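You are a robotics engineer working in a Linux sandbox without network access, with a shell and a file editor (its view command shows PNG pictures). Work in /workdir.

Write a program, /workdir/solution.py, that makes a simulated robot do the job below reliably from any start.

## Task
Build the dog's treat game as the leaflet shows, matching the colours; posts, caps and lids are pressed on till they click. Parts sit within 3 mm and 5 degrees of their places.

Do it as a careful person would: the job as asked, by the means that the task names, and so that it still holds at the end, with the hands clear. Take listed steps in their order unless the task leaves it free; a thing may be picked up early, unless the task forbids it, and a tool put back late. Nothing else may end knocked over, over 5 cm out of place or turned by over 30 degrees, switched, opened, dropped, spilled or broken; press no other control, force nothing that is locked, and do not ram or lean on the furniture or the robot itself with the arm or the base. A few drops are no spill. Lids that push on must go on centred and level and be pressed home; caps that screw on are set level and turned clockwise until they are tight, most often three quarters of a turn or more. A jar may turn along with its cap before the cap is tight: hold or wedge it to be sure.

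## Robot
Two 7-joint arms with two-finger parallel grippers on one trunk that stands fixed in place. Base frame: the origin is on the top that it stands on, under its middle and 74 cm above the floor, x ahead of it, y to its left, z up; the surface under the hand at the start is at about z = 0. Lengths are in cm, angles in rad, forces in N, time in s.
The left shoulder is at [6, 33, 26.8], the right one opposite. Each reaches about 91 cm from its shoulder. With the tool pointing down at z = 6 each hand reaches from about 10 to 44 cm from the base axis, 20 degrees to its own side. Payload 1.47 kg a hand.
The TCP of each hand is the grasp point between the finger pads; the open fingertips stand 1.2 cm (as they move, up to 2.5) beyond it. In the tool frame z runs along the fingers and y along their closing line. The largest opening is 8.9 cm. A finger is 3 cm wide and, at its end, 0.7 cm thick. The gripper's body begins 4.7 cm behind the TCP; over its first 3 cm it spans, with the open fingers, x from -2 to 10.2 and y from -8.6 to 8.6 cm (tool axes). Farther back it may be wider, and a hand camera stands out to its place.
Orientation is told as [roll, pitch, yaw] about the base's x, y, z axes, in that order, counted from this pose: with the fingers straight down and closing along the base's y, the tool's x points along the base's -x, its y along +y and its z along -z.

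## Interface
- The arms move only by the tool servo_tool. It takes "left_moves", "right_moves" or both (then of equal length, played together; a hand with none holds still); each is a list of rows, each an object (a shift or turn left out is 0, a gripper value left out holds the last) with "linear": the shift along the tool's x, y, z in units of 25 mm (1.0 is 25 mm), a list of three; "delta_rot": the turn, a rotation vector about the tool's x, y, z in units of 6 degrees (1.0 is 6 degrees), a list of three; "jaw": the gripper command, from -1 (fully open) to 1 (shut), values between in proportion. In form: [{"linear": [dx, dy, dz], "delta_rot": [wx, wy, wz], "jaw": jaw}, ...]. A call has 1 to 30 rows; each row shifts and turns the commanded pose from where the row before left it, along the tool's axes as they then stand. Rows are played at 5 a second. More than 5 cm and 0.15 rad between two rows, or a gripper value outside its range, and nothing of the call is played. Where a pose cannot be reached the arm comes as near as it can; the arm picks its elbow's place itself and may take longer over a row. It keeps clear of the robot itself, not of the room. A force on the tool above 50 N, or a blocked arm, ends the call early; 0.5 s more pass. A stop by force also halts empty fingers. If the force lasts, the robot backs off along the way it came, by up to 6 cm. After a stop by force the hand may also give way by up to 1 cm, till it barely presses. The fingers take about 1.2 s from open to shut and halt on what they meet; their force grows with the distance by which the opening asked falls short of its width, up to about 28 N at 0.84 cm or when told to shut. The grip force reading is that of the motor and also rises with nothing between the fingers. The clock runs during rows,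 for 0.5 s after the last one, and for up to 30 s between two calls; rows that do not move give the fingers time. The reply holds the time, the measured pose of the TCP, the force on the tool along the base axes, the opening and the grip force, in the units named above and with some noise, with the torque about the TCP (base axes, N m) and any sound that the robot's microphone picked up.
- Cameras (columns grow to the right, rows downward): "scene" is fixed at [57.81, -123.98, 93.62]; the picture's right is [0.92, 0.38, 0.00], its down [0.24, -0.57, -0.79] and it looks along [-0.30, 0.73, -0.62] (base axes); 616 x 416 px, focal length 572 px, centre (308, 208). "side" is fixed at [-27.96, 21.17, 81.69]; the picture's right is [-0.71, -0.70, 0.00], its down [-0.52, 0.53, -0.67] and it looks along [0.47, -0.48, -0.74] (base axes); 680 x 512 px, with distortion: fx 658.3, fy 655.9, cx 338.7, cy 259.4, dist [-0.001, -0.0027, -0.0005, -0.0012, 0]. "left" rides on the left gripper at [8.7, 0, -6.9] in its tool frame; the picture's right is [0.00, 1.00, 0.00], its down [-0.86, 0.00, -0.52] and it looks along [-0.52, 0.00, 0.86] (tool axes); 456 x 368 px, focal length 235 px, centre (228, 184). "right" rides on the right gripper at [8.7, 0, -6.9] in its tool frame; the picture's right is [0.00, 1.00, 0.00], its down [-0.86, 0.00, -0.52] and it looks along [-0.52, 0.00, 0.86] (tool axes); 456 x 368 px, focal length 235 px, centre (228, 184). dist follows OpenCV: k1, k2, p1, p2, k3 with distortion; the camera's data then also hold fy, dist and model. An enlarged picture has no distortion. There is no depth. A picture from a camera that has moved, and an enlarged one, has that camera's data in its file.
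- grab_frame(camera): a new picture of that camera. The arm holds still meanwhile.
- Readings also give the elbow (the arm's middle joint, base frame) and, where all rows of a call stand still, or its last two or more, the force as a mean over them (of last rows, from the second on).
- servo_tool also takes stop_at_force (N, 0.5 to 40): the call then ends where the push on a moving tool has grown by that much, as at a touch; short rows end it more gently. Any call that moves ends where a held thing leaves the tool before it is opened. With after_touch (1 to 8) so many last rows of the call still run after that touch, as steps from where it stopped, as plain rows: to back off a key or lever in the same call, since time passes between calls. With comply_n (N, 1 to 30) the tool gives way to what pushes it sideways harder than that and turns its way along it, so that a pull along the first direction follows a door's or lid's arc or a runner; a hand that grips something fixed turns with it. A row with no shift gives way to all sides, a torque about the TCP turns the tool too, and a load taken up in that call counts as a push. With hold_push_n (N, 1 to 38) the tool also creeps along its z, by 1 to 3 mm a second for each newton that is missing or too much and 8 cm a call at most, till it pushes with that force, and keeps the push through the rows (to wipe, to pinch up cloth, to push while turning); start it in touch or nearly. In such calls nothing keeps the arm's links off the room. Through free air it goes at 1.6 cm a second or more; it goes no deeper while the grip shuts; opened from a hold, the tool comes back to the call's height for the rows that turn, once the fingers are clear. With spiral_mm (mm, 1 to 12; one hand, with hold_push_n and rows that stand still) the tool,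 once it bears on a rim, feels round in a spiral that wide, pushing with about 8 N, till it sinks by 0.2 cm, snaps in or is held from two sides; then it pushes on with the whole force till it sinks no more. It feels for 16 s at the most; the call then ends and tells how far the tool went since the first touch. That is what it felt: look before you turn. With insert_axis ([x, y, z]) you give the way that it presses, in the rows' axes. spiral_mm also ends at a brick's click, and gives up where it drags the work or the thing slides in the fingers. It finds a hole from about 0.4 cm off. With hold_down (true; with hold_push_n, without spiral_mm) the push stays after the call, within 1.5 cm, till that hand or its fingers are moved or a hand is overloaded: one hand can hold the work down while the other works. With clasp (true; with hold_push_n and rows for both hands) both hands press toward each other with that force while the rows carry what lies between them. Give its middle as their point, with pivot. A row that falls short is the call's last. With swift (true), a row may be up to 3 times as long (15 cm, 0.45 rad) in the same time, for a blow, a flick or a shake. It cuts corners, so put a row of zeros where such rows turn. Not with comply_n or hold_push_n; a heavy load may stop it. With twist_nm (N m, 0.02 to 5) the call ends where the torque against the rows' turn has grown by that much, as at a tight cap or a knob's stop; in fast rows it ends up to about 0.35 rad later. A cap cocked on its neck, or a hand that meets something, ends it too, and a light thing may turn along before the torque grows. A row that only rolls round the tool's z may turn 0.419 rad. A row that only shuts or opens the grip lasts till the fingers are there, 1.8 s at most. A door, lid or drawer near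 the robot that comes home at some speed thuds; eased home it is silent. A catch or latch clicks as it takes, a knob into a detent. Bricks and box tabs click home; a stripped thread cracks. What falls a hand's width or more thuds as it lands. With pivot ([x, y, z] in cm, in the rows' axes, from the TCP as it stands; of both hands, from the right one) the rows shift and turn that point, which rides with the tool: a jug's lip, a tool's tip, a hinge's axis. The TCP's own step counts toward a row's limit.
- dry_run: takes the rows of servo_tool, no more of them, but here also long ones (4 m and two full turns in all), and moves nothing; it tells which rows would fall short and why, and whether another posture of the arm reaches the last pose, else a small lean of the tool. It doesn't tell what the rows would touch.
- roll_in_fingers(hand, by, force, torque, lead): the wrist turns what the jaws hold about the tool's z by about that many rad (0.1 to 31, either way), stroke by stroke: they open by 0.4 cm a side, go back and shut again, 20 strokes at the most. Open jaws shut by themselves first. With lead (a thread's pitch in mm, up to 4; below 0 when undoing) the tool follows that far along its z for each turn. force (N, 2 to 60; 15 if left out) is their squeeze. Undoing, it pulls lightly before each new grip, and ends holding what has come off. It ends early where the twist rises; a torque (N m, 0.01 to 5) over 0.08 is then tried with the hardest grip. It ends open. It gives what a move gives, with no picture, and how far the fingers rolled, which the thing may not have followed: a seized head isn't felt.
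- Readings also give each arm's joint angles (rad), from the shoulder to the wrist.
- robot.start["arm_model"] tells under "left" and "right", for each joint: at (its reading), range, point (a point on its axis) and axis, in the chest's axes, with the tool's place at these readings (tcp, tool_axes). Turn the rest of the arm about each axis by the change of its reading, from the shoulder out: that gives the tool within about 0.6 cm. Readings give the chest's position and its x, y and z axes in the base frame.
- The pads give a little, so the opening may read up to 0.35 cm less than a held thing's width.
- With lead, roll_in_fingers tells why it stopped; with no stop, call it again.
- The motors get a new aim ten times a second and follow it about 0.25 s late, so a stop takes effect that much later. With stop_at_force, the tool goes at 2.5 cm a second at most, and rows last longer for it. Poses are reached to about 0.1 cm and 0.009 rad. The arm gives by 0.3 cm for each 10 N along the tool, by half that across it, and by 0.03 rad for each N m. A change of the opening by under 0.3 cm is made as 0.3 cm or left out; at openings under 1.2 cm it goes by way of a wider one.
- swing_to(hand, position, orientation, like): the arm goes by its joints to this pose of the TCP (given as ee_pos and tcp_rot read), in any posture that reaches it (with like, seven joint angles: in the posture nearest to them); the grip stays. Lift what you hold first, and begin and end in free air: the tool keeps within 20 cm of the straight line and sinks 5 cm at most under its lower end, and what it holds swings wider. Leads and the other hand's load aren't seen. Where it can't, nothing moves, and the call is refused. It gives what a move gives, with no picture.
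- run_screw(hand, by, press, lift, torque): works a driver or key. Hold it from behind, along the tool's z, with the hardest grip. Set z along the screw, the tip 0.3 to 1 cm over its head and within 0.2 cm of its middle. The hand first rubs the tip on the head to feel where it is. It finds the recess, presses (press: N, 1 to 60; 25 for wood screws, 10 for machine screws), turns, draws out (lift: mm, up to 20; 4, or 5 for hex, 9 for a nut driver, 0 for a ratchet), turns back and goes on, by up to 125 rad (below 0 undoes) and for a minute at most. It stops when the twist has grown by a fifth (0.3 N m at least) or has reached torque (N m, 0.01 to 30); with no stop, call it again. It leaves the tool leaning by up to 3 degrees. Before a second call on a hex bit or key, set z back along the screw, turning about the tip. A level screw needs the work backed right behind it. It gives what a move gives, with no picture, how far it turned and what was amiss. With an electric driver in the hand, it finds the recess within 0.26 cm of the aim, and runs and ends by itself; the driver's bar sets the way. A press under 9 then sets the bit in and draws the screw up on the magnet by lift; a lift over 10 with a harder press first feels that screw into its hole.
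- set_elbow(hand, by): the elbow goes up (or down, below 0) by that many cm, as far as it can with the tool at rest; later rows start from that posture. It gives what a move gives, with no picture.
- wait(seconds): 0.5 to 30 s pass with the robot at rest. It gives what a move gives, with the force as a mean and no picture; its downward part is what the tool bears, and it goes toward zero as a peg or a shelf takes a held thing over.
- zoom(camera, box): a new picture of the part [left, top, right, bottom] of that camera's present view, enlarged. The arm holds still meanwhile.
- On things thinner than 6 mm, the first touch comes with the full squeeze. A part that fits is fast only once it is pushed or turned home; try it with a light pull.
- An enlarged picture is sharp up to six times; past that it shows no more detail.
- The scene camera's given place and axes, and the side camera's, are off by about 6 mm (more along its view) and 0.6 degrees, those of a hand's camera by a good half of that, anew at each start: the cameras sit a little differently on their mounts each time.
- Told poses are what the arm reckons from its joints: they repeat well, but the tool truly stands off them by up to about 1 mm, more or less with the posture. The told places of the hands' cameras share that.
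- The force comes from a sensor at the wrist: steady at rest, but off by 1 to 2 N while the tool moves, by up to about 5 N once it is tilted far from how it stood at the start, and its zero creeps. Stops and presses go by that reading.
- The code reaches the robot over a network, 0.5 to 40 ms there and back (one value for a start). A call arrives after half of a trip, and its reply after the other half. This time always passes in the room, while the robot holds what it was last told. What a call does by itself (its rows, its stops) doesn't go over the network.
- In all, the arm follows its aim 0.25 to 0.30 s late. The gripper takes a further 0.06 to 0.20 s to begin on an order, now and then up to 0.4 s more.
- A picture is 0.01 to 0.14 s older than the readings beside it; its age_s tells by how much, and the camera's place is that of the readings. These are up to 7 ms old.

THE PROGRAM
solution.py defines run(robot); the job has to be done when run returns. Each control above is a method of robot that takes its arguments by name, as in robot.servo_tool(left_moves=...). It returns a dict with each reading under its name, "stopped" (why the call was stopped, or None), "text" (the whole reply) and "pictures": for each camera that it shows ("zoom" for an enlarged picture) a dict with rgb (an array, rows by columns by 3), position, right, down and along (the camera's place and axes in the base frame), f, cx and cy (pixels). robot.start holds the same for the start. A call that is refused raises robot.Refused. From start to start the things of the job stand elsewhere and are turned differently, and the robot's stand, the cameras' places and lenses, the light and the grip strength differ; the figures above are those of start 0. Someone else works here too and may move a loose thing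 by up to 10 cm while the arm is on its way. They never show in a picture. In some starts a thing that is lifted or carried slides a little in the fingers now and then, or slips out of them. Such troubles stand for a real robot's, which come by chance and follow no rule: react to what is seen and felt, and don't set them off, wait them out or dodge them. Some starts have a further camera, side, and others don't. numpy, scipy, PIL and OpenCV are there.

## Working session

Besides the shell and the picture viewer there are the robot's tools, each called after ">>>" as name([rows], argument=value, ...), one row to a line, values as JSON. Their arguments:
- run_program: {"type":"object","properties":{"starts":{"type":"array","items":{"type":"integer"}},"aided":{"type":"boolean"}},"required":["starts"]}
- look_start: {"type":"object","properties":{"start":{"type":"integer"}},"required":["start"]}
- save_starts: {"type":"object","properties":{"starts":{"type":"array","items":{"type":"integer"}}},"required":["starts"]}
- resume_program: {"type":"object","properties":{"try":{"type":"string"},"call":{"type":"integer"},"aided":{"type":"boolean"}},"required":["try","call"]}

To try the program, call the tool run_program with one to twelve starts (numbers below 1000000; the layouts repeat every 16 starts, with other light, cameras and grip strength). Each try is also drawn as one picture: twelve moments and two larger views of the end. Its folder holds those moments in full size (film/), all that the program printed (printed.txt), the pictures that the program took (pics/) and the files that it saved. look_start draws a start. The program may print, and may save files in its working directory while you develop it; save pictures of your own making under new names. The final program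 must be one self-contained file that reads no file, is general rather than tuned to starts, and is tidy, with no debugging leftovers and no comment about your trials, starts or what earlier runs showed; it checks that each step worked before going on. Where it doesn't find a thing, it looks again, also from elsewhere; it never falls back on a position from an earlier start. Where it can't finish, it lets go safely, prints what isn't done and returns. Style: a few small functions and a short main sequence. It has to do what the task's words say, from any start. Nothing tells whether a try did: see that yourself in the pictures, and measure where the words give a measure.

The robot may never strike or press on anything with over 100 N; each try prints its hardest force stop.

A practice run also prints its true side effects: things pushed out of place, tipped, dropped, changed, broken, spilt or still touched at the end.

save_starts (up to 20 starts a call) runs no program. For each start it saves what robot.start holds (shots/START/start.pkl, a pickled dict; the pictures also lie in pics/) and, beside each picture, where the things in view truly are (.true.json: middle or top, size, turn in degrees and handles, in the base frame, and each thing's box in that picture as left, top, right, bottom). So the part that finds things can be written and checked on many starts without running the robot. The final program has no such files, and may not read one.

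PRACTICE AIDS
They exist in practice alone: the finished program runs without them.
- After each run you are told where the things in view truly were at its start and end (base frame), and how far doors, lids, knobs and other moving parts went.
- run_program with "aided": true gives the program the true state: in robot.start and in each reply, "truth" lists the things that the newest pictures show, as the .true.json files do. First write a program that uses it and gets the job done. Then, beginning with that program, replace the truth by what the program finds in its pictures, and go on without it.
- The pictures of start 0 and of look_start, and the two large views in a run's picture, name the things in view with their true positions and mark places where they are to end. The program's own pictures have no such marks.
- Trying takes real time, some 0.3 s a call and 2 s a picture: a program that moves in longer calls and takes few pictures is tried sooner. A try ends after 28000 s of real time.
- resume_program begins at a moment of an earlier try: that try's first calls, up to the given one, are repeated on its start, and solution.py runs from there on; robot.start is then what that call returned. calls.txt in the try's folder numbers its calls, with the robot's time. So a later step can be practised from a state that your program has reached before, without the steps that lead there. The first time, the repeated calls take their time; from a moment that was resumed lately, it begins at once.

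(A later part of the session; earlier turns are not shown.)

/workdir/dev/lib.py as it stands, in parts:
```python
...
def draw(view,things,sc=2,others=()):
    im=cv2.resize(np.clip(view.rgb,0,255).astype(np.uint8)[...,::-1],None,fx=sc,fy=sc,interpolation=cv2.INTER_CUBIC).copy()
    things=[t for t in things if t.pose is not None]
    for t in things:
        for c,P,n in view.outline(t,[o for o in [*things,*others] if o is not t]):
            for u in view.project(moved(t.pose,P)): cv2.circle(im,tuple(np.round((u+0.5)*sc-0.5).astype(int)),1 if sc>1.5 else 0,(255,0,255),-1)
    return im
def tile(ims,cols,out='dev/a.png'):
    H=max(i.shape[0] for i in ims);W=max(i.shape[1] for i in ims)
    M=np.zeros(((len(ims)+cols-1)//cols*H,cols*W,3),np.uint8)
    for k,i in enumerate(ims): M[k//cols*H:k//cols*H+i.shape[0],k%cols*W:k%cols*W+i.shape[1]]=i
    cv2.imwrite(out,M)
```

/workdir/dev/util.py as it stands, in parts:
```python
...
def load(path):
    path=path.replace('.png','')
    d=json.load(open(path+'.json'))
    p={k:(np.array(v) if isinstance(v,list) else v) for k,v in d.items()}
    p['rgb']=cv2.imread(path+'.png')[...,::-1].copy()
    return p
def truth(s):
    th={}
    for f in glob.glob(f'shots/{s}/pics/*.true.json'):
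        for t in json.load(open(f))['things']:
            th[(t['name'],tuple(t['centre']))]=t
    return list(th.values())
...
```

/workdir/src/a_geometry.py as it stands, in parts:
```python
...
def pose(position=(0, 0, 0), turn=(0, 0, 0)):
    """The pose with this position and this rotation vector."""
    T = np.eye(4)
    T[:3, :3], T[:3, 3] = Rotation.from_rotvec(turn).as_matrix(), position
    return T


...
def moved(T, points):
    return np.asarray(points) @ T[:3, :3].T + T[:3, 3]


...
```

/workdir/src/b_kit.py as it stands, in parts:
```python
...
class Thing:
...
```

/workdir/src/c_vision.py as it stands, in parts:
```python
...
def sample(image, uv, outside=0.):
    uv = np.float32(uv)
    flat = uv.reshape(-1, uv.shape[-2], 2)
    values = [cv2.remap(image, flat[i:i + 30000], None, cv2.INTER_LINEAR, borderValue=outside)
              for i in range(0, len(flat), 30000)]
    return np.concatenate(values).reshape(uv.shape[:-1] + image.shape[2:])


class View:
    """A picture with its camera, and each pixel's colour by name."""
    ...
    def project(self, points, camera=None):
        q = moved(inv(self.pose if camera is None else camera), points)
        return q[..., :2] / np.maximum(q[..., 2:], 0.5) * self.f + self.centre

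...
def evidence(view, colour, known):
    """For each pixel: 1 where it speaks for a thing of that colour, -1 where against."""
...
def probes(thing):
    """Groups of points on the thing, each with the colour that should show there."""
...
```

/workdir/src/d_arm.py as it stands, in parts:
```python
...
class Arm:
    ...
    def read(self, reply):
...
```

```bash
cd /workdir && cat src/c_vision.py src/d_arm.py
```

```text
# ---------------------------------------------------------------- seeing

# Typical values of log(red / green) and log(blue / green).
COLOURS = {
    'grey': [(0, 0), (-0.07, 0.04), (0.04, -0.08), (-0.06, 0.2)],
    'table': [(-0.16, 0.09), (-0.24, 0.17)],
    'wood': [(0.14, -0.24), (0.21, -0.38), (0.28, -0.5)],
    'red': [(0.55, 0.02), (0.95, -0.1)],
    'orange': [(0.38, -0.33), (0.46, -0.62), (0.56, -0.95)],
    'yellow': [(0.11, -0.6), (0.16, -1.05)],
    'green': [(-0.45, -0.28), (-0.8, -0.52)],
    'blue': [(-0.29, 0.38), (-0.58, 0.54)],
}


def camera_pose(picture):
    axes = np.array([picture['right'], picture['down'], picture['along']]).T
    return pose(picture['position'], Rotation.from_matrix(axes).as_rotvec())


def sample(image, uv, outside=0.):
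    uv = np.float32(uv)
    flat = uv.reshape(-1, uv.shape[-2], 2)
    values = [cv2.remap(image, flat[i:i + 30000], None, cv2.INTER_LINEAR, borderValue=outside)
              for i in range(0, len(flat), 30000)]
    return np.concatenate(values).reshape(uv.shape[:-1] + image.shape[2:])


class View:
    """A picture with its camera, and each pixel's colour by name."""

    def __init__(self, picture, mount_error=None):
        self.told = camera_pose(picture)
        self.pose = self.told if mount_error is None else self.told @ mount_error
        self.f, self.centre = picture['f'], np.array([picture['cx'], picture['cy']]) - 0.5
        self.rgb = cv2.GaussianBlur(np.float32(picture['rgb']), (0, 0), 0.7)
        self.size = np.array(self.rgb.shape[1::-1])
        log = np.log(self.rgb + 6)
        a, b = log[..., 0] - log[..., 1], log[..., 2] - log[..., 1]
        nearest = np.argmin([np.min([np.hypot(a - p, b - q) for p, q in typical], 0)
                             for typical in COLOURS.values()], 0)
        self.maps = {name: np.float32(nearest == i) for i, name in enumerate(COLOURS)}
        self.maps['pale'] = np.log(self.rgb.min(2) + 10) / 0.3

    def project(self, points, camera=None):
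        q = moved(inv(self.pose if camera is None else camera), points)
        return q[..., :2] / np.maximum(q[..., 2:], 0.5) * self.f + self.centre

    def shows(self, uv, margin=3):
        return ((uv > margin) & (uv < self.size - 1 - margin)).all(-1)

    def scale(self, point):
        """Pixels for each cm at that point."""
        return self.f / norm(point - self.pose[:3, 3])

    def hull(self, points):
        uv = self.project(points)
        order = cv2.convexHull(np.float32(uv), returnPoints=False)[:, 0]
        return order, uv[order]

    def depth(self, thing, piece):
        """Orders pieces from back to front; everything else stands in front of the board."""
        return 1e4 if thing.kind == 'board' else norm(moved(thing.pose, piece.corners.mean(0)) - self.pose[:3, 3])

    def paint(self, things):
        """For each pixel the depth and the colour of the foremost opaque piece."""
        depth, colour = np.full(self.size[::-1], 1e5, np.float32), np.zeros(self.size[::-1], np.uint8)
        pieces = [(thing, piece) for thing in things for piece in thing.pieces if piece.colour != 'pale']
        for thing, piece in sorted(pieces, key=lambda pair: -self.depth(*pair)):
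            polygon = np.int32(np.clip(self.hull(moved(thing.pose, piece.corners))[1], -3e4, 3e4).round())
            cv2.fillConvexPoly(depth, polygon, self.depth(thing, piece))
            cv2.fillConvexPoly(colour, polygon, 0 if piece.hole else list(COLOURS).index(piece.colour))
        return depth, colour

    def outline(self, thing, others=()):
        """Yields each piece's colour, the points of its outline that should show, and their outward normals."""
        depth, colour = self.paint([thing, *others])
        for piece in thing.pieces:
            order, uv = self.hull(moved(thing.pose, piece.corners))
            corners = piece.corners[np.r_[order, order[0]]]
            length = np.r_[0, np.cumsum(norm(np.diff(corners, axis=0), axis=1))]
            along = np.arange(0.1, length[-1], max(0.2, length[-1] / 150))
            points = np.column_stack([np.interp(along, length, c) for c in corners.T])
            way = (np.roll(uv, -1, 0) - uv)[np.searchsorted(length, along) - 1]
            normals = way[:, ::-1] * (1, -1) / (norm(way, axis=1)[:, None] + 1e-9) * (-1 if piece.hole else 1)
            uv = self.project(moved(thing.pose, points))
            keep = self.shows(uv, 5)
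            points, normals, uv = points[keep], normals[keep], uv[keep]
            inner, outer = (tuple(np.int32((uv + side * normals).round()).T[::-1]) for side in (-2, 3))
            keep = depth[inner] > self.depth(thing, piece) - 0.01
            if piece.colour != 'pale':
                keep &= colour[outer] != list(COLOURS).index(piece.colour)
            if keep.any():
                yield piece.colour, points[keep], normals[keep]

    def edges(self, uv, normals, colour, reach):
        """Where that colour ends along each normal, within reach pixels, and whether it does."""
        steps = np.arange(-reach - 3, reach + 3.1, 0.5)
        rays = uv[:, None] + normals[:, None] * steps[:, None]
        values = sample(self.maps[colour], rays)
        drop = np.clip(values[:, :-6] - values[:, 6:], 0, None)
        best = np.argmax(np.minimum(drop, 1) * (1 - 0.5 * (steps[3:-3] / (reach + 2)) ** 2) + 0.01 * drop, 1)
        found = drop[np.arange(len(uv)), best] > (0.2 if colour == 'pale' else 0.45)
        rgb = sample(self.rgb, rays)
        contrast, at = norm(rgb[:, 2:] - rgb[:, :-2], axis=2) ** 3, steps[3:-3][best]
        for _ in range(2):
            weights = contrast * (abs(steps[1:-1] - at[:, None]) <= 1.6) + 1e-9
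            at = weights @ steps[1:-1] / weights.sum(1)
        return uv + normals * at[:, None], found & self.shows(uv + normals * at[:, None])


def fit(thing, views, others, spread, reach=0.6, camera_spread=None):
    """Moves the thing till its outline lies on the edges seen; returns the share of it that does.

    spread tells how far it may be off: shifts along the base's axes and turns about them.
    With camera_spread the views' common error of mounting is found too, and returned instead.
    """
    centre = pose(thing.centre())
    start, spread = inv(centre) @ thing.pose, np.r_[spread, [] if camera_spread is None else camera_spread]
    x, share = np.zeros(len(spread)), 0.

    def misses(x):
        T = centre @ pose(x[:3], x[3:6]) @ start
        error = None if camera_spread is None else pose(x[6:9], x[9:])
        return np.concatenate([((view.project(moved(T, points), None if error is None else view.told @ error) - edges)
                                * normals).sum(1) / scale for view, points, normals, edges, scale in seen])

    for reach in (reach, reach / 2, 0.2, 0.1):
        seen, wanted = [], 0
        for view in views:
            scale = view.scale(thing.centre())
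            for colour, points, normals in view.outline(thing, others):
                edges, found = view.edges(view.project(moved(thing.pose, points)), normals, colour, max(2, round(reach * scale)))
                seen.append((view, points[found], normals[found], edges[found], scale))
                wanted += len(points)
        if sum(len(s[1]) for s in seen) < 12:
            return 0.
        x = least_squares(lambda x: np.r_[misses(x) / 0.02, x / spread], x, loss='cauchy',
                          f_scale=max(1, reach / 0.1), x_scale=spread, max_nfev=25, ftol=1e-4).x
        thing.pose = centre @ pose(x[:3], x[3:6]) @ start
        if camera_spread is not None:
            for view in views:
                view.pose = view.told @ pose(x[6:9], x[9:])
        tolerance = np.concatenate([np.full(len(s[1]), max(0.08, 1.2 / s[4])) for s in seen])
        share = np.sum(abs(misses(x)) < tolerance) / wanted
    return share


ON_TABLE = np.array([1, 1, 0.05, 0.003, 0.003, 0.3])
LOOSE = np.array([1, 1, 0.3, 0.05, 0.05, 0.3])


def evidence(view, colour, known):
    """For each pixel: 1 where it speaks for a thing of that colour, -1 where against."""
    maps = view.maps
    if colour == 'pale':
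        near = [cv2.GaussianBlur(m, (0, 0), view.f / 20) for m in (maps['table'] * maps['pale'], maps['table'])]
        paler = cv2.dilate(maps['pale'], np.ones((3, 3))) - near[0] / (near[1] + 1e-6)
        votes = np.clip(paler * 2 - 1, -1, 1) * np.clip(near[1] * 5, 0, 1)
    elif colour == 'table':
        votes = maps['table'] - maps['grey']
    else:
        votes = 1.2 * maps[colour] - 0.2 - 0.8 * (maps['table'] + (colour != 'wood') * maps['wood'])
    taken = np.uint8(view.paint(known)[1] == list(COLOURS).index(colour)) if colour in COLOURS else 0
    return np.float32(votes * (cv2.dilate(taken, np.ones((5, 5))) == 0) if np.any(taken) else votes)


def probes(thing):
    """Groups of points on the thing, each with the colour that should show there."""
    groups = []
    for piece in thing.pieces:
        middle = piece.corners.mean(0)
        corners = piece.corners[::max(1, len(piece.corners) // 12)] - middle
        if not piece.hole:
            sizes = (0.93,) if np.ptp(corners[:, 2]) == 0 else (0.85, 0.55, 0.2)
            groups.append((piece.colour, np.vstack([middle + corners * size for size in sizes])))
    if thing.kind == 'tube':
        groups.append(('table', lathe((3.6, 1), (3.6, 9), n=8)))
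    return groups


def search(thing, views, known, around, radius, rest=np.eye(4)):
    """The likeliest pose of the thing lying like rest on the table, and its score (1 at best)."""
    groups = probes(thing)
    votes = [{colour: evidence(view, colour, known) for colour in dict(groups)} for view in views]
    pitch = 1.2 if thing.kind == 'board' else 0.5
    line = np.arange(-radius, radius, pitch)
    places = box(line + around[0], line + around[1], [0])
    for other in known:
        if other.kind == thing.kind:
            places = places[norm((places - other.centre())[:, :2], axis=1) > 3.5]

    def scores(places, T, groups):
        total, weight = 0., 0.6
        for view, vote in zip(views, votes):
            for colour, points in groups:
                total += sample(vote[colour], view.project(places[:, None] + moved(T, points))).mean(1) / len(groups)
            weight += view.shows(view.project(places + moved(T, thing.middle)))
        return total / weight

    colour, points = groups[thing.kind == 'tube']
    rough = scores(places, rest, [(colour, points.mean(0) + (points - points.mean(0))[::3] * 0.5)])
    places = places[np.argsort(-rough)[:1500 if thing.kind == 'tube' else 300]]
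    symmetry = SYMMETRY[thing.kind] if rest[2, 2] > 0.9 else 1
    turns = [turn(z=yaw) @ rest for yaw in np.arange(0, 2 * np.pi / symmetry, np.pi / 18)] if symmetry else [rest]
    table = np.array([scores(places, T, groups) for T in turns])
    i, j = np.unravel_index(np.argmax(table), table.shape)
    return pose(places[j]) @ turns[i], table[i, j]


# ---------------------------------------------------------------- the arms

class Trouble(Exception):
    """A step did not work; it may be tried again after a new look."""


def rows_along(poses, step, bend=0.14):
    """Rows of servo_tool that lead through the poses, none longer than step and bend."""
    rows = []
    for a, b in zip(poses, poses[1:]):
        change = inv(a) @ b
        way, angle = change[:3, 3], turn_of(change)
        n = int(max(norm(way) / step, norm(angle) / bend)) + 1
        rows += [{'linear': (way @ turn(*angle * i / n)[:3, :3] / n / 2.5).tolist(),
                  'delta_rot': (angle / n / np.radians(6)).tolist()} for i in range(n)]
    return rows


class Arm:
    def __init__(self, robot, side):
        self.robot, self.side = robot, side
        self.sign = 1 if side == 'left' else -1
        self.shoulder = np.array(robot.start['arm_model'][side]['point'][0]) * (1, 1, 0)
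        self.clicks = 0
        self.read(robot.start)
        self.camera = robot.start['pictures'][side]
        self.mount = inv(self.pose) @ camera_pose(self.camera)
        self.mount_error = None

    def read(self, reply):
        def reading(name):
            return np.array(reply[f'{self.side}_{name}'])
        self.pose = pose(reading('ee_pos'), Rotation.from_euler('xyz', reading('tcp_rot')).as_rotvec()) @ turn(y=np.pi)
        self.gap, self.force = reading('finger_gap'), reading('force')
        self.joints, self.elbow = reading('joint angles'), reading('elbow')
        self.clicks += 'snap' in reply['text']
        return reply['stopped']

    def play(self, rows, **options):
        """Plays the rows; returns why they were cut short, if they were."""
        for i in range(0, len(rows), 30):
            stopped = self.read(self.robot.servo_tool(**{self.side + '_moves': rows[i:i + 30]}, **options))
            if stopped:
                return stopped

    def move(self, *poses, step=3.5, **options):
        return self.play(rows_along([self.pose, *poses], step), **options)

    def grip(self, gap):
        self.play([{'jaw': float(np.clip(1 - 2 * gap / 8.9, -1, 1))}])

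    def polar(self, T):
        """Radius, azimuth and height about the shoulder; the wrist's twist; the fingers' lean."""
        x, y, z = T[:3, 3] - self.shoulder
        azimuth = np.arctan2(y, x)
        R = turn(z=-azimuth) @ T @ turn(x=np.pi)
        axis = np.cross((0, 0, 1), R[:3, 2])
        lean = axis * np.arccos(np.clip(R[2, 2], -1, 1)) / max(norm(axis), 1e-9)
        return np.r_[np.hypot(x, y), azimuth, z, turn_of(turn(*-lean) @ R)[2], lean[:2]]

    def from_polar(self, radius, azimuth, z, twist=0., lean_x=0., lean_y=0.):
        return (pose(self.shoulder, (0, 0, azimuth)) @ pose((radius, 0, z), (lean_x, lean_y, 0))
                @ turn(z=twist) @ turn(x=np.pi))

    def arc(self, start, goal, height, n=12):
        """Poses that lead up to height, round the shoulder and down to goal."""
        a, b = self.polar(start), self.polar(goal)
        if start is self.pose:
            wound = self.sign * self.joints[6]
            a[3] = wound + wrap(a[3] - wound)
        a[2], b[2] = max(a[2], height), max(b[2], height)
        return [self.from_polar(*v) for v in np.linspace(a, b, n)] + [goal]

    def travel(self, goal, height=32.):
        stopped = self.move(*self.arc(self.pose, goal, height))
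        if stopped:
            raise Trouble(stopped)

    def reaches(self, poses):
        rows = rows_along([self.pose, *poses], step=100, bend=3)
        return 'every row is in reach' in self.robot.dry_run(**{self.side + '_moves': rows})['text']

    def raise_elbow(self):
        self.read(self.robot.set_elbow(hand=self.side, by=30))

    def park(self):
        self.travel(self.from_polar(28, 0.25 * self.sign, 45), height=42)
```

```bash
cd /workdir && cat dev/lib.py dev/t1.py dev/e5.py dev/util.py dev/mont.py
```

```text
import sys,os,glob,json,time
sys.path.insert(0,'/workdir/dev')
from util import load, truth
exec(''.join(open(f).read() for f in sorted(glob.glob('/workdir/src/*.py'))))
np.set_printoptions(precision=2,suppress=True,linewidth=160)
def yaw_of(T): return np.degrees(np.arctan2(T[1,0],T[0,0]))
def draw(view,things,sc=2,others=()):
    im=cv2.resize(np.clip(view.rgb,0,255).astype(np.uint8)[...,::-1],None,fx=sc,fy=sc,interpolation=cv2.INTER_CUBIC).copy()
    things=[t for t in things if t.pose is not None]
    for t in things:
        for c,P,n in view.outline(t,[o for o in [*things,*others] if o is not t]):
            for u in view.project(moved(t.pose,P)): cv2.circle(im,tuple(np.round((u+0.5)*sc-0.5).astype(int)),1 if sc>1.5 else 0,(255,0,255),-1)
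    return im
def tile(ims,cols,out='dev/a.png'):
    H=max(i.shape[0] for i in ims);W=max(i.shape[1] for i in ims)
    M=np.zeros(((len(ims)+cols-1)//cols*H,cols*W,3),np.uint8)
    for k,i in enumerate(ims): M[k//cols*H:k//cols*H+i.shape[0],k%cols*W:k%cols*W+i.shape[1]]=i
    cv2.imwrite(out,M)
exec(open('/workdir/dev/lib.py').read())
NAME={'treat game board':'board','treat tube':'tube'}
for s in map(int,sys.argv[1:]):
    t0=time.time()
    fs=sorted(f for f in glob.glob(f'runs/010_start{s}/pics/*.png') if '/000_' not in f)
    hand=[f for f in fs if 'left' in f or 'right' in f]; zo=[f for f in fs if 'zoom' in f]; fixed=[f for f in fs if 'scene' in f or 'side' in f][2:]
    V={f:View(load(f)) for f in fs}
    tr=truth(s)
    def report(t,sc,sh=0):
        c=t.centre(); cand=[q for q in tr if NAME.get(q['name'],q['name'].replace('post cap','cap'))==str(t)]
        q=min(cand,key=lambda q:norm(c[:2]-q['centre'][:2])); m={'post':90}.get(t.kind,360/max(1,SYMMETRY[t.kind]))
        dy=(yaw_of(t.pose)-q['yaw']+m/2)%m-m/2 if SYMMETRY[t.kind] else 0
        return f"{str(t).replace(' ','')}:{sc:.2f}/{sh:.2f} e={norm(c[:2]-q['centre'][:2]):.1f},{dy:.0f}"
    board=Thing('board','wood'); board.pose,sc=search(board,[V[f] for f in hand[:2]+fixed],[],(35,0),75); out=[report(board,sc)]
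    sh=fit(board,[V[f] for f in hand[4:5]],[],LOOSE,reach=2); out.append(report(board,sc,sh))
    side='left' if 'left' in hand[-1] else 'right'
    cv=[V[f] for f in hand[4:]+zo]
    board.pose=pose([*board.pose[:2,3],0],(0,0,np.radians(yaw_of(board.pose))))
    sh=fit(board,cv,[],[1,1,.01,.001,.001,.1],reach=1,camera_spread=[.4,.4,.4,.01,.01,.01]); out.append(report(board,sc,sh))
    E=inv(cv[0].told)@cv[0].pose; out.append(f'E={E[:3,3]} {np.degrees(turn_of(E))}\n   ')
    for f in hand:
        if side in f: V[f].pose=V[f].told@E
    views=[V[f] for f in hand[:5]]; known=[board]
    for kind,cs in (('post',SOCKETS),('cap',SOCKETS),('lid',['orange']*2),('cup',['green']*3),('tube',['pale']*2)):
        for c in cs:
            t=Thing(kind,c); t.pose,sc=search(t,views,known,board.centre(),60)
            sh=fit(t,views,known,ON_TABLE); known.append(t); out.append(report(t,sc,sh))
    print(s,' '.join(out),round(time.time()-t0,1))
    tile([draw(v,known,1.5) for v in views],3)
def camera_pose(p):
    T=np.eye(4); T[:3,:3]=Rotation.from_matrix(np.array([p['right'],p['down'],p['along']]).T).as_matrix(); T[:3,3]=p['position']; return T
def run(robot):
    arms=[Arm(robot,s) for s in ('left','right')]
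    def st(a,w): print(w,a.side,np.round(a.polar(a.pose),2),a.joints,a.elbow)
    for a in arms: a.move(shift(z=max(0,42-a.pose[2,3]))@a.pose); a.grip(0)
    for a in arms:
        a.travel(a.from_polar(33,0,45,0,0,-0.54),42); st(a,'lookout'); a.raise_elbow(); st(a,'elbow')
    tr={}
    for c in ('left','right','scene','side'):
        if c in robot.start['pictures']:
            r=robot.grab_frame(camera=c)
            for t in r['truth']: tr[t['name']]=t
    for a in arms: a.park(); st(a,'park')
    for c in ('scene','side'):
        if c in robot.start['pictures']: robot.grab_frame(camera=c)
    t=tr['treat game board']; B=pose([*t['centre'][:2],0],(0,0,np.radians(t['yaw'])))
    last=None
    for x,y in ((28,-4),(-28,-4),(0,0)):
        p=moved(B,(x,y,0)); a=min(arms,key=lambda a:abs(norm(p-a.shoulder)-38))
        if last and last is not a: last.park()
        last=a
        r,az=a.polar(pose(p))[:2]
        a.travel(a.from_polar(np.clip(r-10,24,62),az,36,0,0,-0.45),36); st(a,'survey'); robot.grab_frame(camera=a.side)
    a.raise_elbow(); st(a,'elbow')
    for tw,z in ((-1.5,22),(0,18),(1.5,22)):
        g=a.from_polar(r,az,z,tw)
        a.travel(g,24); st(a,'calib'); robot.grab_frame(camera=a.side); robot.zoom(camera=a.side,box=[114,20,342,204])
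    a.raise_elbow(); st(a,'elbow')
import json, glob, pickle, cv2, numpy as np
def load(path):
    path=path.replace('.png','')
    d=json.load(open(path+'.json'))
    p={k:(np.array(v) if isinstance(v,list) else v) for k,v in d.items()}
    p['rgb']=cv2.imread(path+'.png')[...,::-1].copy()
    return p
def truth(s):
    th={}
    for f in glob.glob(f'shots/{s}/pics/*.true.json'):
        for t in json.load(open(f))['things']:
            th[(t['name'],tuple(t['centre']))]=t
    return list(th.values())
def proj(pic,X):
    d=np.array(X,float)-pic['position']
    return np.stack([pic['cx']+pic['f']*(d@pic['right'])/(d@pic['along']),pic['cy']+pic['f']*(d@pic['down'])/(d@pic['along'])],-1)
def ray(pic,u,v):
    return pic['along']+pic['right']*(u-pic['cx'])/pic['f']+pic['down']*(v-pic['cy'])/pic['f']
def back(pic,u,v,z=0):
    r=ray(pic,u,v); return pic['position']+r*(z-pic['position'][2])/r[2]
import cv2,sys,numpy as np
# usage: mont.py out cols scale files...
out,cols,sc=sys.argv[1],int(sys.argv[2]),float(sys.argv[3])
ims=[]
for f in sys.argv[4:]:
    i=cv2.imread(f)
    i=cv2.resize(i,None,fx=sc,fy=sc,interpolation=cv2.INTER_CUBIC if sc>1 else cv2.INTER_AREA)
    cv2.putText(i,f.split('/')[-1][:-4],(3,14),0,0.5,(0,255,255),1)
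    ims.append(i)
H=max(i.shape[0] for i in ims);W=max(i.shape[1] for i in ims)
rows=(len(ims)+cols-1)//cols
M=np.zeros((rows*H,cols*W,3),np.uint8)
for k,i in enumerate(ims):
    M[k//cols*H:k//cols*H+i.shape[0],k%cols*W:k%cols*W+i.shape[1]]=i
cv2.imwrite(out,M)
```

```bash
cd /workdir && ls runs/010_start1/pics/*.png && python3 dev/mont.py dev/a.png 4 1 $(ls runs/010_start1/pics/*.png | grep -v /000_ | grep -v zoom)
```

```text
runs/010_start1/pics/000_left.png
runs/010_start1/pics/000_right.png
runs/010_start1/pics/000_scene.png
runs/010_start1/pics/000_side.png
runs/010_start1/pics/014_left.png
runs/010_start1/pics/015_right.png
runs/010_start1/pics/016_scene.png
runs/010_start1/pics/017_side.png
runs/010_start1/pics/021_scene.png
runs/010_start1/pics/022_side.png
runs/010_start1/pics/024_right.png
runs/010_start1/pics/027_right.png
runs/010_start1/pics/029_right.png
runs/010_start1/pics/033_right.png
runs/010_start1/pics/034_zoom.png
runs/010_start1/pics/036_right.png
runs/010_start1/pics/037_zoom.png
runs/010_start1/pics/040_right.png
runs/010_start1/pics/041_zoom.png
```

View /workdir/dev/a.png

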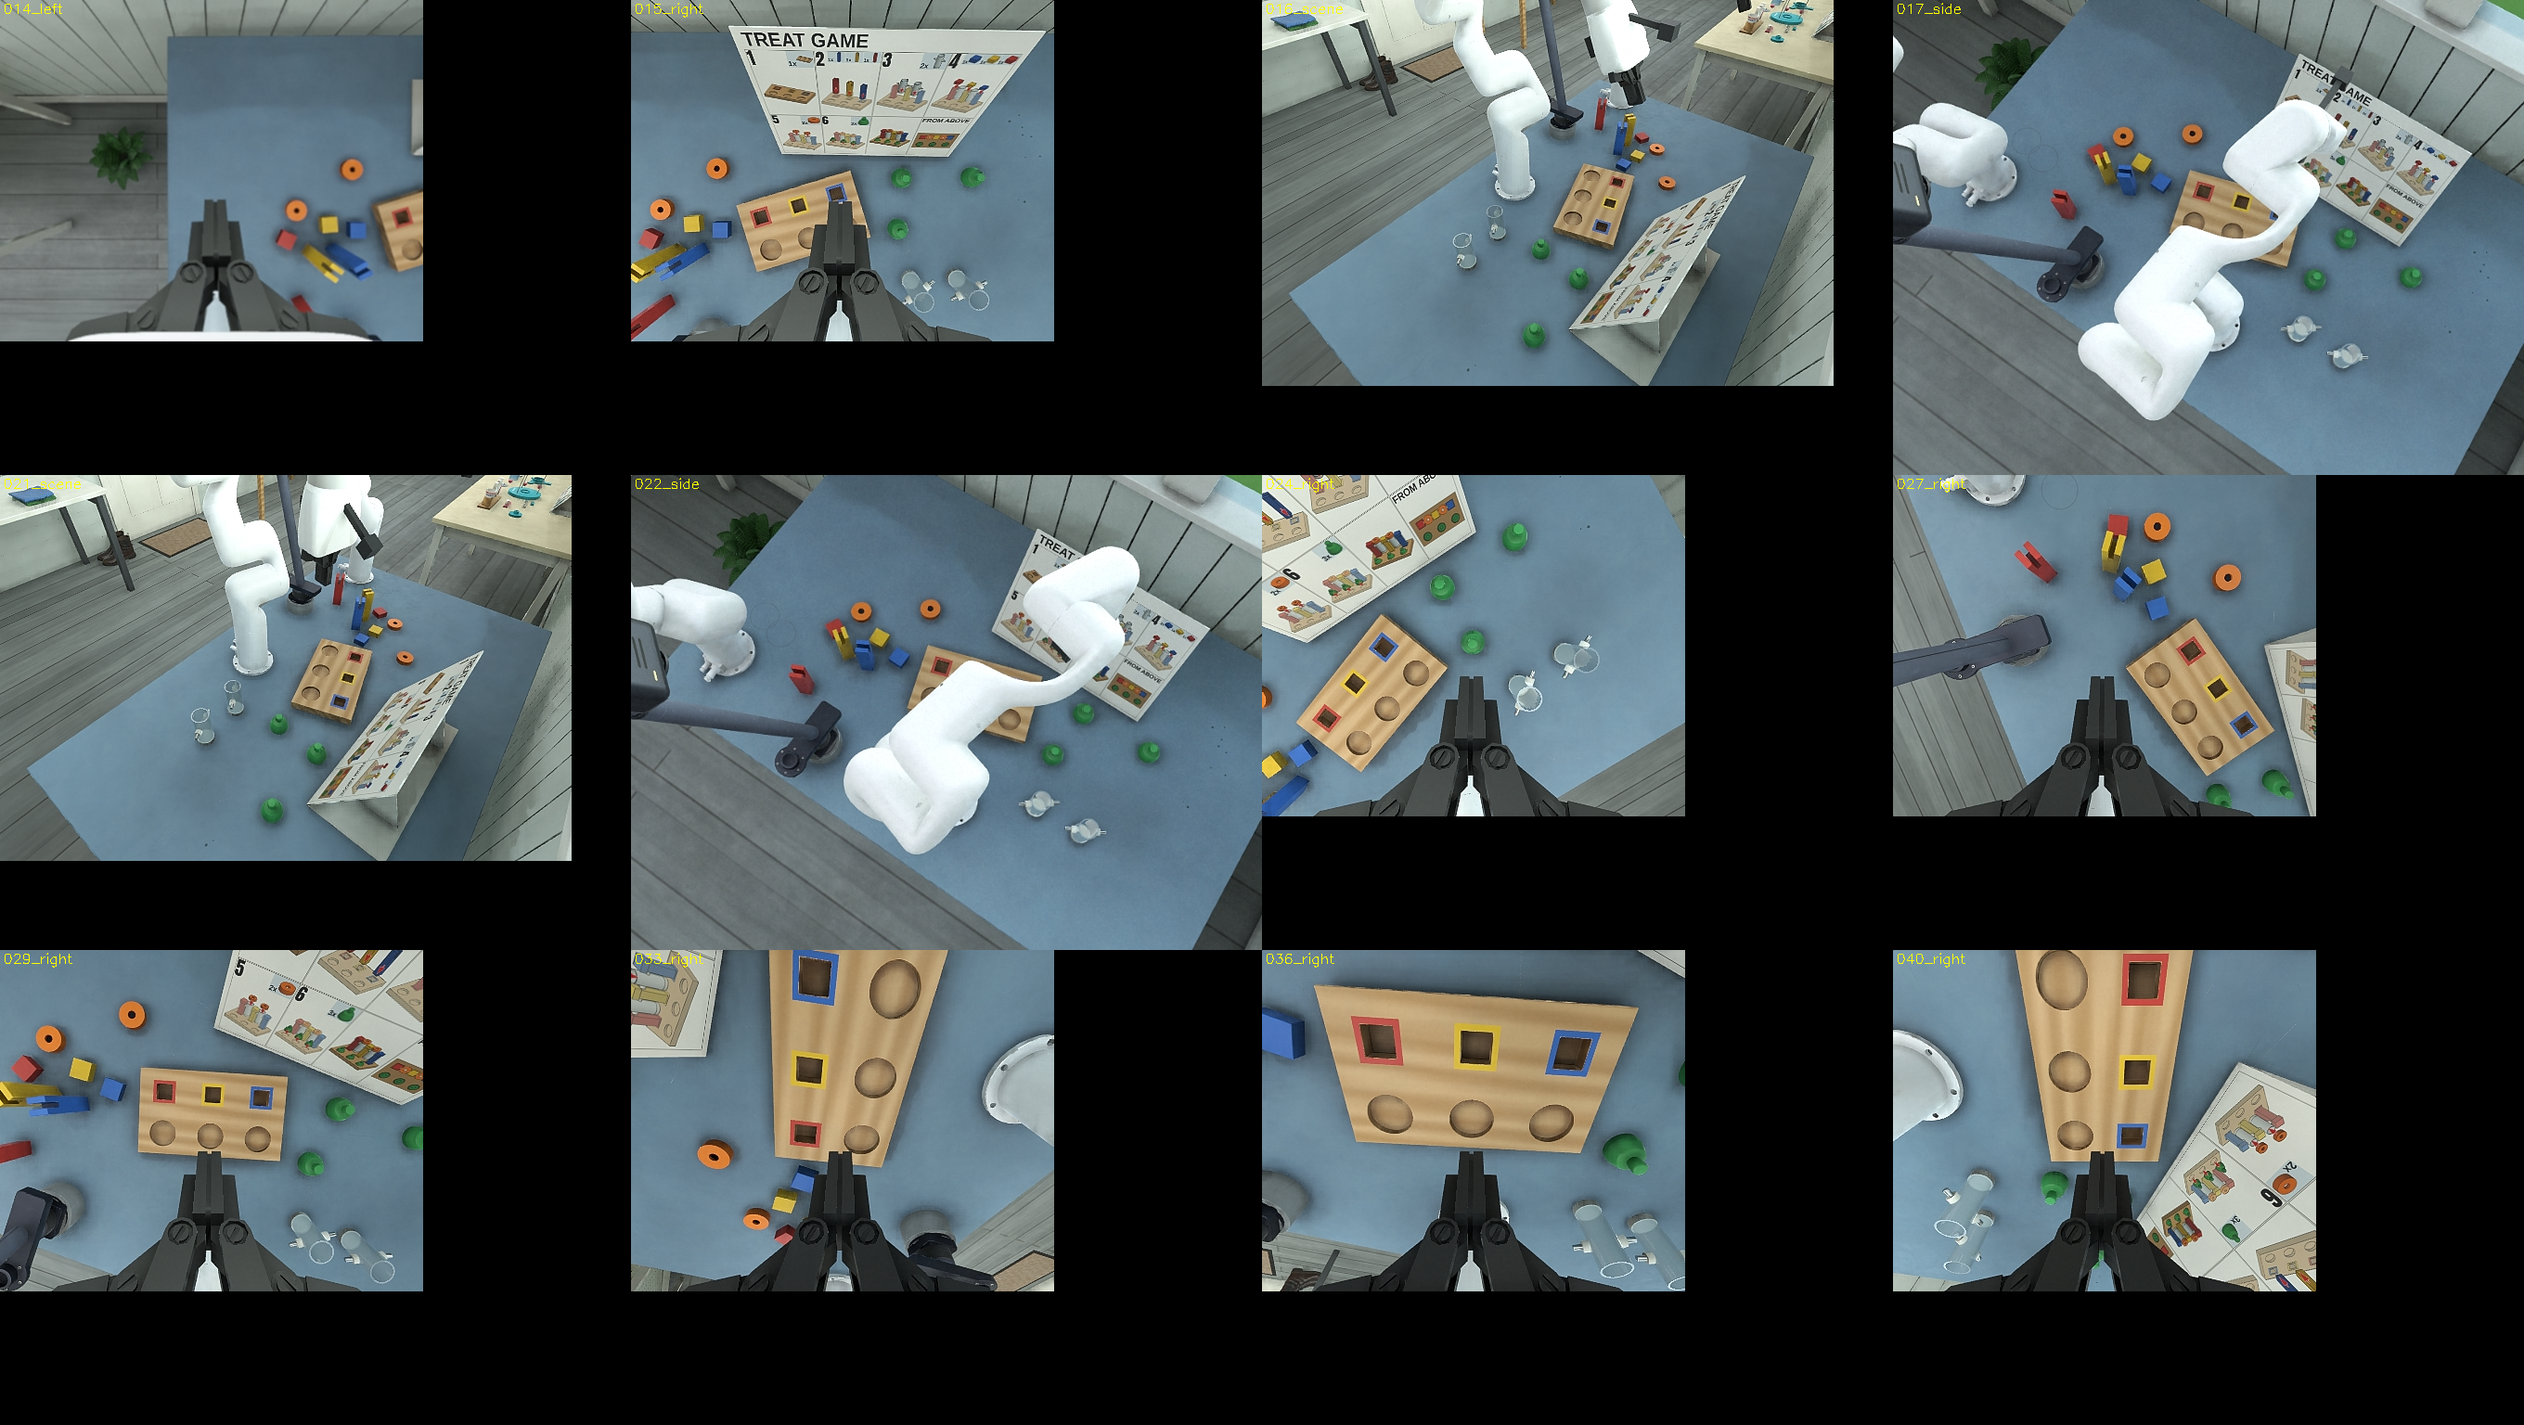

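```bash
cd /workdir && cat > dev/t2.py <<'E'
exec(open('/workdir/dev/lib.py').read())
PAL=np.array([(128,128,128),(200,160,120),(120,180,220),(0,0,255),(0,128,255),(0,255,255),(0,200,0),(255,0,0)],np.uint8)
s=int(sys.argv[1])
fs=sorted(f for f in glob.glob(f'runs/010_start{s}/pics/*.png') if '/000_' not in f)
hand=[f for f in fs if 'left' in f or 'right' in f]; fixed=[f for f in fs if 'scene' in f or 'side' in f][2:]
tr=truth(s); q=[t for t in tr if 'board' in t['name']][0]; print(q)
b=Thing('board','wood',pose([*q['centre'][:2],0],(0,0,np.radians(q['yaw']))))
ims=[]
for f in hand[:2]+fixed:
    v=View(load(f)); lab=np.argmax([v.maps[c] for c in COLOURS],0)
    ims+=[draw(v,[b],1),PAL[lab]]
    print(f,[(c,round(float(sample(evidence(v,c,[]),v.project(moved(b.pose,p))[None]).mean()),2)) for c,p in probes(b)])
tile(ims,4)
E
python3 dev/t2.py 1
```

```text
{'name': 'treat game board', 'centre': [30.5, -23.7, 1.4], 'size': [29.0, 17.0, 2.7], 'yaw': -73.0, 'tilt': 0, 'foot_top_z': [0.0, 2.7], 'box': [0, 0, 187, 86]}
runs/010_start1/pics/014_left.png [('wood', 0.23), ('red', -0.46), ('yellow', 0.0), ('blue', 0.0)]
runs/010_start1/pics/015_right.png [('wood', 0.6), ('red', -0.3), ('yellow', 0.0), ('blue', -0.45)]
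runs/010_start1/pics/021_scene.png [('wood', 0.72), ('red', -0.8), ('yellow', -0.5), ('blue', -0.82)]
runs/010_start1/pics/022_side.png [('wood', 0.15), ('red', -0.0), ('yellow', -0.2), ('blue', -0.2)]
```

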